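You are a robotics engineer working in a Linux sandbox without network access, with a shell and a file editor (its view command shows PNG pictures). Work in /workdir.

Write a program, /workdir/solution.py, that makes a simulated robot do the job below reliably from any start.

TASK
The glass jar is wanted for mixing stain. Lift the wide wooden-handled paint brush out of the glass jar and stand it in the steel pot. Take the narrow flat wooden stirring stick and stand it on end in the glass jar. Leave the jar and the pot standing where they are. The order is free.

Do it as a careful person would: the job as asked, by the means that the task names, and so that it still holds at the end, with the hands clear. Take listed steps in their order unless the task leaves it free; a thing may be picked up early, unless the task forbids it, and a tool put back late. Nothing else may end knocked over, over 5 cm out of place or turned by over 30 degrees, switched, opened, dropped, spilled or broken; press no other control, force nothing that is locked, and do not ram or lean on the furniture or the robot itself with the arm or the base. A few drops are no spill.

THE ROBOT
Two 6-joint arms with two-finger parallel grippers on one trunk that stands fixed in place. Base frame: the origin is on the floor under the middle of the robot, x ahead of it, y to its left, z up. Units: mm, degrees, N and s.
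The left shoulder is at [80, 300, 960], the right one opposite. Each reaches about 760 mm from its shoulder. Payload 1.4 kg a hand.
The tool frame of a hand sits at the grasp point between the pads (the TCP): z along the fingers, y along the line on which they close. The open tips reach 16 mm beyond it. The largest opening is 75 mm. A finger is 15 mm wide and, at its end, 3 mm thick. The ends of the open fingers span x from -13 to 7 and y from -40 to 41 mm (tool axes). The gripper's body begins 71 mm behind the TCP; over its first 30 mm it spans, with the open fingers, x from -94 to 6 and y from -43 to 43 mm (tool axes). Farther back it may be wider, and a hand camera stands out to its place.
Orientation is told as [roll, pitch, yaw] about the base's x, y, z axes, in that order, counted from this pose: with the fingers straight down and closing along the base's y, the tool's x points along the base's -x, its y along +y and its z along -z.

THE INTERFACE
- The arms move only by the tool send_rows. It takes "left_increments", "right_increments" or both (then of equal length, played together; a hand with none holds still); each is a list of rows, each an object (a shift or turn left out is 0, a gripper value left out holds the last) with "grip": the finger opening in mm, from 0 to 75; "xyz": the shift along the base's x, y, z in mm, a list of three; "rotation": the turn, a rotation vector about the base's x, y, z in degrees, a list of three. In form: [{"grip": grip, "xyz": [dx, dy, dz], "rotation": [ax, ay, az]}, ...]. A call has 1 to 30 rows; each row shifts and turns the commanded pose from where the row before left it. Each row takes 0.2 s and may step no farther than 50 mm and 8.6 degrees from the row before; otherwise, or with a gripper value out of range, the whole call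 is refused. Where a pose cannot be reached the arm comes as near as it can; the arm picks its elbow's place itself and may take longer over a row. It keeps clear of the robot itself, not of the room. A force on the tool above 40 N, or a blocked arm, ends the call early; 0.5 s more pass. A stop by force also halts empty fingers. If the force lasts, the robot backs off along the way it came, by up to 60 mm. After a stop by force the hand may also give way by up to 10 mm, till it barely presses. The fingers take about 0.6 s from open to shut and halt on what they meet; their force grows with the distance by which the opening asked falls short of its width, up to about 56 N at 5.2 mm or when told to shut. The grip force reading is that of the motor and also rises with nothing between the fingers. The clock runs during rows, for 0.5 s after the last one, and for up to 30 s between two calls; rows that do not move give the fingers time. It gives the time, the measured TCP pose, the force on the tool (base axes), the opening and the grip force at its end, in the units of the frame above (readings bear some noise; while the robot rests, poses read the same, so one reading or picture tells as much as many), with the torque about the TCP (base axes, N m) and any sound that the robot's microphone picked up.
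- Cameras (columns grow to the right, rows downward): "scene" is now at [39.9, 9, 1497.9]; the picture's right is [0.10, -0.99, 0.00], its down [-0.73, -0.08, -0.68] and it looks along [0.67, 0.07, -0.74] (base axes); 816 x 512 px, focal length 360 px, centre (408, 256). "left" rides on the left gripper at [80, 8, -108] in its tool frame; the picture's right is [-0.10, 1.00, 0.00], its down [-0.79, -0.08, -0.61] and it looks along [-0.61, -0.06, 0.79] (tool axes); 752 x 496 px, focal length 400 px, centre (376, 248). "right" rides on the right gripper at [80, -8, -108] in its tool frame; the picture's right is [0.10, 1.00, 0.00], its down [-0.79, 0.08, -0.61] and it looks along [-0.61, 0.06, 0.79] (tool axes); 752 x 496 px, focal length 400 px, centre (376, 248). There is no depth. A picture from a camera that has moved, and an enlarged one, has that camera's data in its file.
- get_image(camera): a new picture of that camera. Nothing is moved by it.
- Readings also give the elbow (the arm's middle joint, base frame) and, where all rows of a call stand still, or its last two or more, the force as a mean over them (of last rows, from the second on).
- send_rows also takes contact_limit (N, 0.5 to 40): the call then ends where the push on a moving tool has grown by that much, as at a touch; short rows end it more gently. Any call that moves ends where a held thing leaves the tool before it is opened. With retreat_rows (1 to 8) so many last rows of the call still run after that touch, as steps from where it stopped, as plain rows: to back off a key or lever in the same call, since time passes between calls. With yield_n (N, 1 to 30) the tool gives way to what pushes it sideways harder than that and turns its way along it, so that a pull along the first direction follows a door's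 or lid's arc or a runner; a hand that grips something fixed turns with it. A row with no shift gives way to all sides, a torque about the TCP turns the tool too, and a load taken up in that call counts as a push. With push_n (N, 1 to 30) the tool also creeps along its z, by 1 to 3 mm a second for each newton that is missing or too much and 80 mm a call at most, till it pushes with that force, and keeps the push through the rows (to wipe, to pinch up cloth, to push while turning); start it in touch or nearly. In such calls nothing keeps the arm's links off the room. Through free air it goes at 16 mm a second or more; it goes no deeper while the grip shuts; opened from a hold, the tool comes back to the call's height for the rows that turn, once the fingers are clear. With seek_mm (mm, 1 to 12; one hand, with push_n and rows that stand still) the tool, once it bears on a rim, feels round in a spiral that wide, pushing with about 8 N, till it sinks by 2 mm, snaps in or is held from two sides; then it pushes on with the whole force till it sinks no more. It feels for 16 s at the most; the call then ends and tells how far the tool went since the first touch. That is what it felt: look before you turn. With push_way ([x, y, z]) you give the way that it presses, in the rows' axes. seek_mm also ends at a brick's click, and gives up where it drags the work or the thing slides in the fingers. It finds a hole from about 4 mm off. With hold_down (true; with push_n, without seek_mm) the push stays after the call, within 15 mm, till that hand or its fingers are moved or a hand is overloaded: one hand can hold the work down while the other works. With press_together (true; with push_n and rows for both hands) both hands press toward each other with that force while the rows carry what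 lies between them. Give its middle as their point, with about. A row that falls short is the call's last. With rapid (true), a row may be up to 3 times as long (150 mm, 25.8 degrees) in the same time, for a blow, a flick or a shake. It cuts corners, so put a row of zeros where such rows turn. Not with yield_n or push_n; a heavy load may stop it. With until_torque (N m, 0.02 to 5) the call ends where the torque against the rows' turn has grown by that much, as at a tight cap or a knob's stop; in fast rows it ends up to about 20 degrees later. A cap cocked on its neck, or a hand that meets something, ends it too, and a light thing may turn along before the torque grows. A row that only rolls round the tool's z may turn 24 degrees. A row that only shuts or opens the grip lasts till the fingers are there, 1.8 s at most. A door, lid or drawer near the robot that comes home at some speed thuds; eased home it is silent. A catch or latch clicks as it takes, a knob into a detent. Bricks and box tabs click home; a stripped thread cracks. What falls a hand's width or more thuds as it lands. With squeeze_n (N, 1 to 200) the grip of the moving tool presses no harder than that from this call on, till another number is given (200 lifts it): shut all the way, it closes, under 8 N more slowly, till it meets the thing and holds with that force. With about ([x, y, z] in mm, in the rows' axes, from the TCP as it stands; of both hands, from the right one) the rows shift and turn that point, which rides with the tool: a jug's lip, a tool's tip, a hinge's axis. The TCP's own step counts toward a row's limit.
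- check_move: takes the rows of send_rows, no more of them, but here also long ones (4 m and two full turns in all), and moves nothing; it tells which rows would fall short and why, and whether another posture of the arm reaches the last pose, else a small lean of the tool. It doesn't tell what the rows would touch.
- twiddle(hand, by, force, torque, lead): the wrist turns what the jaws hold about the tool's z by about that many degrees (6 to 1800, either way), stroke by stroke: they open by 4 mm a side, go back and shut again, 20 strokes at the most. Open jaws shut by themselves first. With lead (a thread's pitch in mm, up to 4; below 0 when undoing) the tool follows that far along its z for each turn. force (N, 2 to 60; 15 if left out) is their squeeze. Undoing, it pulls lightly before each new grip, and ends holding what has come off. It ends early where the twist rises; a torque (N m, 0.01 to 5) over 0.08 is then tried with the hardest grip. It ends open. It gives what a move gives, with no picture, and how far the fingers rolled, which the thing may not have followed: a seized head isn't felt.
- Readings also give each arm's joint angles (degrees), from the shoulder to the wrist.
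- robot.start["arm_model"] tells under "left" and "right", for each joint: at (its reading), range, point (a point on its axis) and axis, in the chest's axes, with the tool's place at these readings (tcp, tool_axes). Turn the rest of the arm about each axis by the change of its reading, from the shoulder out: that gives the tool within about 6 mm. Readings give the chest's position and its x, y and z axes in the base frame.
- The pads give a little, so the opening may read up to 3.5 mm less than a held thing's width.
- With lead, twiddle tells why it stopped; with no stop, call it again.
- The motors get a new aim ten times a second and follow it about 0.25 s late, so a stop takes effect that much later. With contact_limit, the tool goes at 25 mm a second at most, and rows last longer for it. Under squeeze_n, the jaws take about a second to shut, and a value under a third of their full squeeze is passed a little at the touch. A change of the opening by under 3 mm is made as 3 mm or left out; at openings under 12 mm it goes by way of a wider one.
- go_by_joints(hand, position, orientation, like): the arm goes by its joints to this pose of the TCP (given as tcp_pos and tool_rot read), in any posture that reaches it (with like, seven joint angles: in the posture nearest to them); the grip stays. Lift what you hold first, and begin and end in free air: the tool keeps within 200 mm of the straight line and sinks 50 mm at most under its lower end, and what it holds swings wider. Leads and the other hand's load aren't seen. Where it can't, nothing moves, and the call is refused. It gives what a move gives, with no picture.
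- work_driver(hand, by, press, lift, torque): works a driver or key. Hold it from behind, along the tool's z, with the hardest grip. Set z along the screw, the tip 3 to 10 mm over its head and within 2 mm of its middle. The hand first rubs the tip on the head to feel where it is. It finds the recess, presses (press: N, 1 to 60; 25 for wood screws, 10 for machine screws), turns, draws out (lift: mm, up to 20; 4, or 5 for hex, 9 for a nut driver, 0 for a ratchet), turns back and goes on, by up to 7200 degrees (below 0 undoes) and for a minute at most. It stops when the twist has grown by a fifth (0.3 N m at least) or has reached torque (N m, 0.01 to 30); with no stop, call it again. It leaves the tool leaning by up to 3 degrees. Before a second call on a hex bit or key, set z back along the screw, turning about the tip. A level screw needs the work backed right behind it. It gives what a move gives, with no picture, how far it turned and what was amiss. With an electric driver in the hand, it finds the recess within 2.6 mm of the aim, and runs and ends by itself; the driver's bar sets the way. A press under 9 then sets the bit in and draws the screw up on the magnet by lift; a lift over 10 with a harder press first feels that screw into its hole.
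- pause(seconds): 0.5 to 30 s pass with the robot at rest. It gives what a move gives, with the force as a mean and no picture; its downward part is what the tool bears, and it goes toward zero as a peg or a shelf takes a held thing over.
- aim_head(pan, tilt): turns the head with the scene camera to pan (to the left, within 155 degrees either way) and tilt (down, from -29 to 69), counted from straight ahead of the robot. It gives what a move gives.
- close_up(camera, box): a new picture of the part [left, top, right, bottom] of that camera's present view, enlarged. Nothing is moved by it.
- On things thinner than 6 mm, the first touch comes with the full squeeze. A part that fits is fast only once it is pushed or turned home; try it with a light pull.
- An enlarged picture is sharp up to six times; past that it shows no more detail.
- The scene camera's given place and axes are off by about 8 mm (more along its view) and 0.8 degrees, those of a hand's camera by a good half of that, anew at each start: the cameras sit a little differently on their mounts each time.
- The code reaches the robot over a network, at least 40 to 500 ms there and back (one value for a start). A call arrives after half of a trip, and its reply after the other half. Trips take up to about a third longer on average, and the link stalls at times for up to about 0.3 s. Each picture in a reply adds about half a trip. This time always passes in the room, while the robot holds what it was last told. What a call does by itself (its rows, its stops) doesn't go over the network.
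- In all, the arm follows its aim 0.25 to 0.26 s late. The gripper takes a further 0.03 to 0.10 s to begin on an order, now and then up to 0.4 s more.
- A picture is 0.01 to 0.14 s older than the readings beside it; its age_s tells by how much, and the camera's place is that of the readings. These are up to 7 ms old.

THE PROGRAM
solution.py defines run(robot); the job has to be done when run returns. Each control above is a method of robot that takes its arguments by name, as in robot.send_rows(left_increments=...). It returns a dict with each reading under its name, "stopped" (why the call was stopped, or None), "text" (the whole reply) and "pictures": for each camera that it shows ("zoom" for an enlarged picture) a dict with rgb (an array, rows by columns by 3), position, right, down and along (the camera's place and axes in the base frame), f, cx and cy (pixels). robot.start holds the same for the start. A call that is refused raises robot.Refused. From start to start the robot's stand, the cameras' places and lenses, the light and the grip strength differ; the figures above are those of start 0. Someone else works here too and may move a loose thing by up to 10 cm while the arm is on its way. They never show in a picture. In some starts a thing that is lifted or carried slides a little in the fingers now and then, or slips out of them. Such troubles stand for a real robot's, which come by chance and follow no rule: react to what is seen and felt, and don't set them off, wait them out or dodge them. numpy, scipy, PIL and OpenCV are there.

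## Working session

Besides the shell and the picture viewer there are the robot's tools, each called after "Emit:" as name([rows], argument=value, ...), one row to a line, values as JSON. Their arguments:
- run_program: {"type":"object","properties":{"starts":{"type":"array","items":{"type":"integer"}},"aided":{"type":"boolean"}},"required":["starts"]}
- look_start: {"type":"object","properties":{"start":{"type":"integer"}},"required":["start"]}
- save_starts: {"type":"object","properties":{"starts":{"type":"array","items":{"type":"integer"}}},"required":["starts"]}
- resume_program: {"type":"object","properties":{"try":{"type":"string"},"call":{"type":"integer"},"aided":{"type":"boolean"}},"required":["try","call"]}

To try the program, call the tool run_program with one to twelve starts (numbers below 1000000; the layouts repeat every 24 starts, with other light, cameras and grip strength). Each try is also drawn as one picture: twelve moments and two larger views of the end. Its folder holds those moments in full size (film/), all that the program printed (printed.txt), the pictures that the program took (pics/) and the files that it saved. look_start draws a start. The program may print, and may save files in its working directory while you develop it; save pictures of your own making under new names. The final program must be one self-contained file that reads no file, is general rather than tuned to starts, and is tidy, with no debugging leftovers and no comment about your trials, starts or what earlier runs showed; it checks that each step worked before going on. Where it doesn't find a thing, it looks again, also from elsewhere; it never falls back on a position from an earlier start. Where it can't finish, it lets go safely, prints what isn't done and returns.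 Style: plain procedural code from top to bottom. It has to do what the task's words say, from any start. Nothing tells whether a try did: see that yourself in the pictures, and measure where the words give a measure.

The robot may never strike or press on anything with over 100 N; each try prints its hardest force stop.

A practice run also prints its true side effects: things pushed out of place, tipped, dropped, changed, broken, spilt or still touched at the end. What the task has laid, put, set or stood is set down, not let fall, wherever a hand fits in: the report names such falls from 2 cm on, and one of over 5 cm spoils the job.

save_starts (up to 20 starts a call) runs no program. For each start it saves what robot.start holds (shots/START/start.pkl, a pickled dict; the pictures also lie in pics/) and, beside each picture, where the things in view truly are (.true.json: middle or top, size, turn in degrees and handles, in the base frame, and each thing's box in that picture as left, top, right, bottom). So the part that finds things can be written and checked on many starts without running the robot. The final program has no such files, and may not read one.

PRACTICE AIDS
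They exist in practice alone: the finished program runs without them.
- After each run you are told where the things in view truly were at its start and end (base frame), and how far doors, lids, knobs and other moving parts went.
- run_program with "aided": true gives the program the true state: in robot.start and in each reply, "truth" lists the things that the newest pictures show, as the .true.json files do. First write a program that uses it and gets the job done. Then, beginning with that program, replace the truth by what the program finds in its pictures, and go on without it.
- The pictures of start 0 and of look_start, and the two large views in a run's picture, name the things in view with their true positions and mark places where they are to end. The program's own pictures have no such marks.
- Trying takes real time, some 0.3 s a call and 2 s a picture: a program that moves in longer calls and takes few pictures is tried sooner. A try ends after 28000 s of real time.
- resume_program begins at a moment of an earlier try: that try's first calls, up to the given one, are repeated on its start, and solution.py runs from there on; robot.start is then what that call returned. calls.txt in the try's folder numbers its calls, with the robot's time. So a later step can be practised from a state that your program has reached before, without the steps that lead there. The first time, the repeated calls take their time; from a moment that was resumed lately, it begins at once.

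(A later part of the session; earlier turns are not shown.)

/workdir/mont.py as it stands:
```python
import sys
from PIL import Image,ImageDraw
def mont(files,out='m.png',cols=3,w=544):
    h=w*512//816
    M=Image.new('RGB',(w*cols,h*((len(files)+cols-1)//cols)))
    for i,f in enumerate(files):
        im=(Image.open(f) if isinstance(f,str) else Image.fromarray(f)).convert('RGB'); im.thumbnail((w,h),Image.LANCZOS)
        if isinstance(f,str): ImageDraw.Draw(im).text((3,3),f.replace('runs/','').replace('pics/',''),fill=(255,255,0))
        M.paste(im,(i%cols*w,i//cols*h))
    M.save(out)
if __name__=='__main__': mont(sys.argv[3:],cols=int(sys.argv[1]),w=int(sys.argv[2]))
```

Emit:
run_program(starts=[9021,9045,9069,9093,9117,9141], aided=false)

```text
start 9021: the program ran to its end; ended at 156 s after 115 calls; force stops 0; side effects: none; picture: runs/041_start9021/film.png
truly, at the start (base frame, mm): stain brush middle [550.0, 80.0, 959.0], turned -90.0 degrees; stick pot middle [550.0, -80.0, 915.0], turned -90.0 degrees; stir stick middle [525.0, -80.0, 975.0], turned -90.0 degrees; brush jar middle [550.0, 80.0, 905.0], turned -90.0 degrees; toe kick block middle [685.0, 240.0, 869.0], turned -90.0 degrees; drawer liner panel middle [710.0, -340.0, 856.0], turned -90.0 degrees; staple gun middle [730.0, -200.0, 894.0], turned -82.0 degrees; staple gun lever middle [729.0, -200.0, 967.0], turned to -0.0 degrees (shut 0.0, open 19.0); wall cleat middle [675.0, 530.0, 869.0], turned -88.0 degrees; felted display panel middle [710.0, -40.0, 859.0], turned -92.0 degrees; shelf pin rail middle [810.0, 230.0, 859.0], turned -87.0 degrees
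truly, at the end (base frame, mm): stain brush middle [550.0, -79.0, 959.0], turned -64.0 degrees; stick pot middle [550.0, -80.0, 915.0], turned -90.0 degrees; stir stick middle [525.0, 96.0, 978.0], turned -116.0 degrees; brush jar middle [550.0, 80.0, 905.0], turned -90.0 degrees; staple gun lever middle [729.0, -200.0, 967.0], turned to -0.0 degrees (shut 0.0, open 19.0); staple gun middle [730.0, -200.0, 894.0], turned -82.0 degrees; drawer liner panel middle [710.0, -340.0, 856.0], turned -90.0 degrees; toe kick block middle [685.0, 240.0, 869.0], turned -90.0 degrees; nail middle [695.0, 190.0, 898.0], slid to 0.0 (shut 0.0, open 14.0); wall cleat middle [675.0, 530.0, 869.0], turned -88.0 degrees; felted display panel middle [710.0, -40.0, 859.0], turned -92.0 degrees
truly, parts that move: staple gun lever turns from 0 (shut) to 19 (open) degrees: -0 at the start, -0 to -0 on the way, -0 at the end; nail slides from 0 (shut) to 14 (open) mm: 0 at the start, 0 to 0 on the way, 0 at the end
Done: the brush stands in the pot and the stick in the jar.

start 9045: the program ran to its end; ended at 161 s after 113 calls; force stops 0; side effects: none; picture: runs/041_start9045/film.png
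truly, at the start (base frame, mm): stain brush middle [550.0, 80.0, 959.0], turned -90.0 degrees; stick pot middle [550.0, -80.0, 915.0], turned -90.0 degrees; stir stick middle [525.0, -80.0, 975.0], turned -90.0 degrees; brush jar middle [550.0, 80.0, 905.0], turned -90.0 degrees; toe kick block middle [685.0, 240.0, 869.0], turned -90.0 degrees; drawer liner panel middle [710.0, -340.0, 856.0], turned -90.0 degrees; staple gun middle [730.0, -200.0, 894.0], turned -82.0 degrees; staple gun lever middle [729.0, -200.0, 967.0], turned to -0.0 degrees (shut 0.0, open 19.0); wall cleat middle [675.0, 530.0, 869.0], turned -88.0 degrees; felted display panel middle [710.0, -40.0, 859.0], turned -92.0 degrees; shelf pin rail middle [810.0, 230.0, 859.0], turned -87.0 degrees
truly, at the end (base frame, mm): stain brush middle [553.0, -79.0, 959.0], turned -71.0 degrees; stick pot middle [550.0, -80.0, 915.0], turned -90.0 degrees; stir stick middle [524.0, 94.0, 978.0], turned -113.0 degrees; brush jar middle [550.0, 82.0, 905.0], turned -87.0 degrees; staple gun lever middle [729.0, -200.0, 967.0], turned to -0.0 degrees (shut 0.0, open 19.0); staple gun middle [730.0, -200.0, 894.0], turned -82.0 degrees; drawer liner panel middle [710.0, -340.0, 856.0], turned -90.0 degrees; toe kick block middle [685.0, 240.0, 869.0], turned -90.0 degrees; nail middle [695.0, 190.0, 898.0], slid to 0.0 (shut 0.0, open 14.0); wall cleat middle [675.0, 530.0, 869.0], turned -88.0 degrees; felted display panel middle [710.0, -40.0, 859.0], turned -92.0 degrees
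truly, parts that move: staple gun lever turns from 0 (shut) to 19 (open) degrees: -0 at the start, -0 to -0 on the way, -0 at the end; nail slides from 0 (shut) to 14 (open) mm: 0 at the start, 0 to 0 on the way, 0 at the end; spray adhesive button slides from 0 (shut) to 3 (open) mm: -0 at the start, -0 to -0 on the way, -0 at the end
Done: the brush stands in the pot and the stick in the jar.

start 9069: the program ran to its end; ended at 185 s after 115 calls; force stops 0; side effects: none; picture: runs/041_start9069/film.png
truly, at the start (base frame, mm): stain brush middle [550.0, 80.0, 959.0], turned -90.0 degrees; stick pot middle [550.0, -80.0, 915.0], turned -90.0 degrees; stir stick middle [525.0, -80.0, 975.0], turned -90.0 degrees; brush jar middle [550.0, 80.0, 905.0], turned -90.0 degrees; toe kick block middle [685.0, 240.0, 869.0], turned -90.0 degrees; drawer liner panel middle [710.0, -340.0, 856.0], turned -90.0 degrees; staple gun middle [730.0, -200.0, 894.0], turned -82.0 degrees; staple gun lever middle [729.0, -200.0, 967.0], turned to -0.0 degrees (shut 0.0, open 19.0); wall cleat middle [675.0, 530.0, 869.0], turned -88.0 degrees; felted display panel middle [710.0, -40.0, 859.0], turned -92.0 degrees; shelf pin rail middle [810.0, 230.0, 859.0], turned -87.0 degrees
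truly, at the end (base frame, mm): stain brush middle [553.0, -81.0, 959.0], turned -67.0 degrees; stick pot middle [550.0, -80.0, 915.0], turned -90.0 degrees; stir stick middle [523.0, 92.0, 978.0], turned -113.0 degrees; brush jar middle [550.0, 80.0, 905.0], turned -91.0 degrees; staple gun lever middle [729.0, -200.0, 967.0], turned to -0.0 degrees (shut 0.0, open 19.0); staple gun middle [730.0, -200.0, 894.0], turned -82.0 degrees; drawer liner panel middle [710.0, -340.0, 856.0], turned -90.0 degrees; toe kick block middle [685.0, 240.0, 869.0], turned -90.0 degrees; nail middle [695.0, 190.0, 898.0], slid to 0.0 (shut 0.0, open 14.0); wall cleat middle [675.0, 530.0, 869.0], turned -88.0 degrees; felted display panel middle [710.0, -40.0, 859.0], turned -92.0 degrees
truly, parts that move: staple gun lever turns from 0 (shut) to 19 (open) degrees: -0 at the start, -0 to -0 on the way, -0 at the end; nail slides from 0 (shut) to 14 (open) mm: 0 at the start, 0 to 0 on the way, 0 at the end; spray adhesive button slides from 0 (shut) to 3 (open) mm: -0 at the start, -0 to -0 on the way, -0 at the end
Done: the brush stands in the pot and the stick in the jar.

start 9093: the program ran to its end; ended at 206 s after 121 calls; force stops 0; side effects: none; picture: runs/041_start9093/film.png
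truly, at the start (base frame, mm): stain brush middle [550.0, 80.0, 959.0], turned -90.0 degrees; stick pot middle [550.0, -80.0, 915.0], turned -90.0 degrees; stir stick middle [525.0, -80.0, 975.0], turned -90.0 degrees; brush jar middle [550.0, 80.0, 905.0], turned -90.0 degrees; toe kick block middle [685.0, 240.0, 869.0], turned -90.0 degrees; drawer liner panel middle [710.0, -340.0, 856.0], turned -90.0 degrees; staple gun middle [730.0, -200.0, 894.0], turned -82.0 degrees; staple gun lever middle [729.0, -200.0, 967.0], turned to -0.0 degrees (shut 0.0, open 19.0); wall cleat middle [675.0, 530.0, 869.0], turned -88.0 degrees; felted display panel middle [710.0, -40.0, 859.0], turned -92.0 degrees; shelf pin rail middle [810.0, 230.0, 859.0], turned -87.0 degrees
truly, at the end (base frame, mm): stain brush middle [554.0, -85.0, 959.0], turned -66.0 degrees; stick pot middle [551.0, -80.0, 915.0], turned -89.0 degrees; stir stick middle [519.0, 92.0, 978.0], turned -111.0 degrees; brush jar middle [547.0, 80.0, 905.0], turned -85.0 degrees; staple gun lever middle [729.0, -200.0, 967.0], turned to -0.0 degrees (shut 0.0, open 19.0); staple gun middle [730.0, -200.0, 894.0], turned -82.0 degrees; drawer liner panel middle [710.0, -340.0, 856.0], turned -90.0 degrees; toe kick block middle [685.0, 240.0, 869.0], turned -90.0 degrees; nail middle [695.0, 190.0, 898.0], slid to 0.0 (shut 0.0, open 14.0); wall cleat middle [675.0, 530.0, 869.0], turned -88.0 degrees; felted display panel middle [710.0, -40.0, 859.0], turned -92.0 degrees
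truly, parts that move: staple gun lever turns from 0 (shut) to 19 (open) degrees: -0 at the start, -0 to -0 on the way, -0 at the end; nail slides from 0 (shut) to 14 (open) mm: 0 at the start, 0 to 0 on the way, 0 at the end; spray adhesive button slides from 0 (shut) to 3 (open) mm: -0 at the start, -0 to -0 on the way, -0 at the end
Done: the brush stands in the pot and the stick in the jar.

start 9117: the program ran to its end; ended at 159 s after 112 calls; force stops 0; side effects: none; picture: runs/041_start9117/film.png
truly, at the start (base frame, mm): stain brush middle [550.0, 80.0, 959.0], turned -90.0 degrees; stick pot middle [550.0, -80.0, 915.0], turned -90.0 degrees; stir stick middle [525.0, -80.0, 975.0], turned -90.0 degrees; brush jar middle [550.0, 80.0, 905.0], turned -90.0 degrees; toe kick block middle [685.0, 240.0, 869.0], turned -90.0 degrees; drawer liner panel middle [710.0, -340.0, 856.0], turned -90.0 degrees; staple gun middle [730.0, -200.0, 894.0], turned -82.0 degrees; staple gun lever middle [729.0, -200.0, 967.0], turned to -0.0 degrees (shut 0.0, open 19.0); wall cleat middle [675.0, 530.0, 869.0], turned -88.0 degrees; felted display panel middle [710.0, -40.0, 859.0], turned -92.0 degrees; shelf pin rail middle [810.0, 230.0, 859.0], turned -87.0 degrees
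truly, at the end (base frame, mm): stain brush middle [553.0, -81.0, 959.0], turned -64.0 degrees; stick pot middle [550.0, -80.0, 915.0], turned -90.0 degrees; stir stick middle [522.0, 90.0, 978.0], turned -111.0 degrees; brush jar middle [550.0, 80.0, 905.0], turned -91.0 degrees; staple gun lever middle [729.0, -200.0, 967.0], turned to -0.0 degrees (shut 0.0, open 19.0); staple gun middle [730.0, -200.0, 894.0], turned -82.0 degrees; drawer liner panel middle [710.0, -340.0, 856.0], turned -90.0 degrees; toe kick block middle [685.0, 240.0, 869.0], turned -90.0 degrees; nail middle [695.0, 190.0, 898.0], slid to 0.0 (shut 0.0, open 14.0); wall cleat middle [675.0, 530.0, 869.0], turned -88.0 degrees; felted display panel middle [710.0, -40.0, 859.0], turned -92.0 degrees
truly, parts that move: staple gun lever turns from 0 (shut) to 19 (open) degrees: -0 at the start, -0 to -0 on the way, -0 at the end; nail slides from 0 (shut) to 14 (open) mm: 0 at the start, 0 to 0 on the way, 0 at the end; spray adhesive button slides from 0 (shut) to 3 (open) mm: -0 at the start, -0 to -0 on the way, -0 at the end
Done: the brush stands in the pot and the stick in the jar.

start 9141: the program ran to its end; ended at 164 s after 116 calls; force stops 0; side effects: none; picture: runs/041_start9141/film.png
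truly, at the start (base frame, mm): stain brush middle [550.0, 80.0, 959.0], turned -90.0 degrees; stick pot middle [550.0, -80.0, 915.0], turned -90.0 degrees; stir stick middle [525.0, -80.0, 975.0], turned -90.0 degrees; brush jar middle [550.0, 80.0, 905.0], turned -90.0 degrees; toe kick block middle [685.0, 240.0, 869.0], turned -90.0 degrees; drawer liner panel middle [710.0, -340.0, 856.0], turned -90.0 degrees; staple gun middle [730.0, -200.0, 894.0], turned -82.0 degrees; staple gun lever middle [729.0, -200.0, 967.0], turned to -0.0 degrees (shut 0.0, open 19.0); wall cleat middle [675.0, 530.0, 869.0], turned -88.0 degrees; felted display panel middle [710.0, -40.0, 859.0], turned -92.0 degrees; shelf pin rail middle [810.0, 230.0, 859.0], turned -87.0 degrees
truly, at the end (base frame, mm): stain brush middle [535.0, -92.0, 958.0], turned -62.0 degrees; stick pot middle [550.0, -80.0, 915.0], turned -90.0 degrees; stir stick middle [522.0, 90.0, 978.0], turned -111.0 degrees; brush jar middle [550.0, 80.0, 905.0], turned -90.0 degrees; staple gun lever middle [729.0, -200.0, 967.0], turned to -0.0 degrees (shut 0.0, open 19.0); drawer liner panel middle [710.0, -340.0, 856.0], turned -90.0 degrees; staple gun middle [730.0, -200.0, 894.0], turned -82.0 degrees; toe kick block middle [685.0, 240.0, 869.0], turned -90.0 degrees; nail middle [695.0, 190.0, 898.0], slid to 0.0 (shut 0.0, open 14.0); wall cleat middle [675.0, 530.0, 869.0], turned -88.0 degrees; felted display panel middle [710.0, -40.0, 859.0], turned -92.0 degrees
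truly, parts that move: staple gun lever turns from 0 (shut) to 19 (open) degrees: -0 at the start, -0 to -0 on the way, -0 at the end; nail slides from 0 (shut) to 14 (open) mm: 0 at the start, 0 to 0 on the way, 0 at the end; spray adhesive button slides from 0 (shut) to 3 (open) mm: -0 at the start, -0 to -0 on the way, -0 at the end
Done: the brush stands in the pot and the stick in the jar.
```

```bash
cd /workdir; cmp solution.py final_v6.py && echo same; grep -L '^Done' runs/0{39,40,41}_start*/printed.txt; grep -c Setback runs/0{39,40,41}_start*/printed.txt | grep -v ':0'; grep -nE 'open\(|pickle|truth|import ' solution.py; python3 - <<'E'
import glob,numpy as np,cv2
from PIL import Image
from mont import mont
ds=sorted(glob.glob('runs/039_start*')+glob.glob('runs/04[01]_start*'),key=lambda d:d[9:])
ims=[]
for d in ds:
    im=np.array(Image.open(sorted(glob.glob(d+'/pics/*zoom*.png'))[-1]).convert('RGB'))[60:,:520].copy()
    cv2.putText(im,d[14:],(5,40),0,1.4,(255,255,0),3);ims.append(im)
mont(ims,cols=10,w=170)
Image.open('m.png').save('m_end.png')
ims=[]
for d in ds:
    im=np.array(Image.open(sorted(glob.glob(d+'/pics/*right.png'))[-1]).convert('RGB'))[100:,220:540].copy()
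    cv2.putText(im,d[14:],(5,40),0,1.4,(255,255,0),3);ims.append(im)
mont(ims,cols=10,w=150)
E
```

```text
same
10:import itertools
12:import cv2
13:import numpy as np
14:from scipy.spatial.transform import Rotation
```

View /workdir/m_end.png

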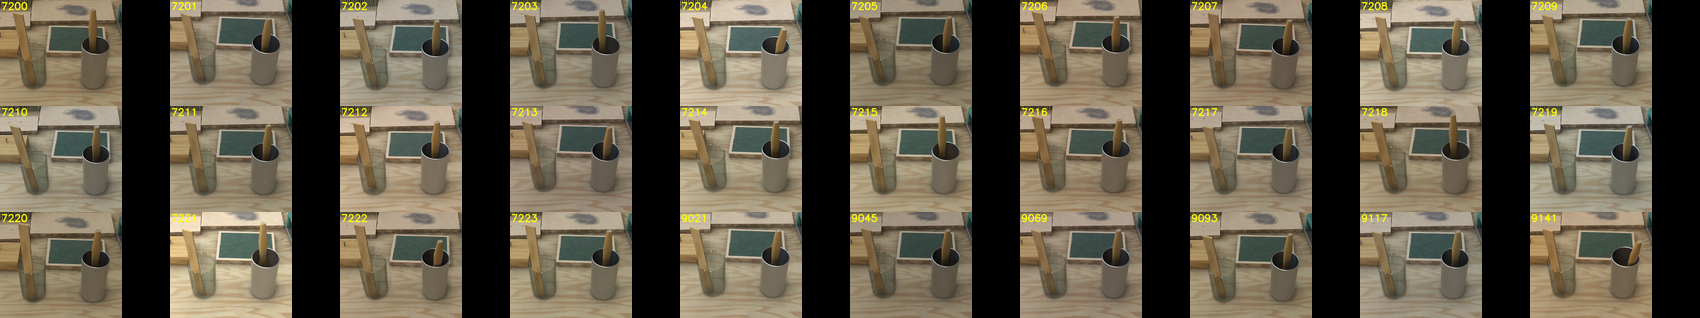

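View /workdir/m.png

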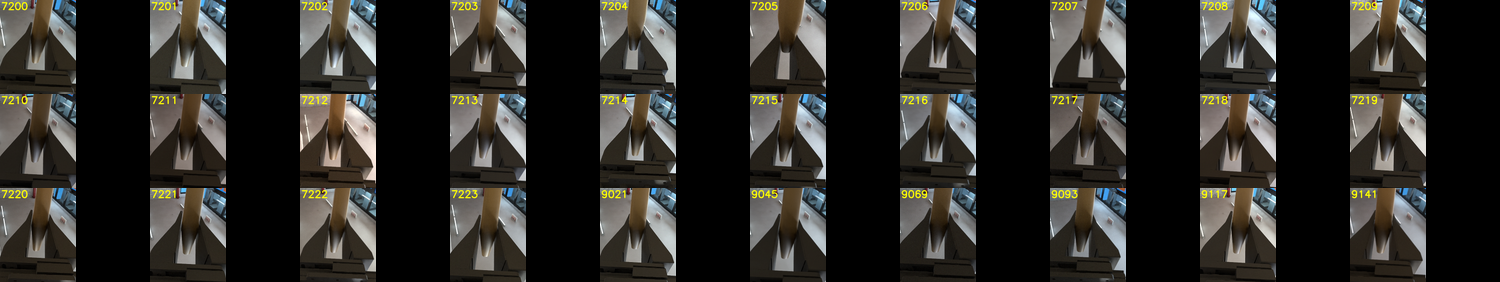

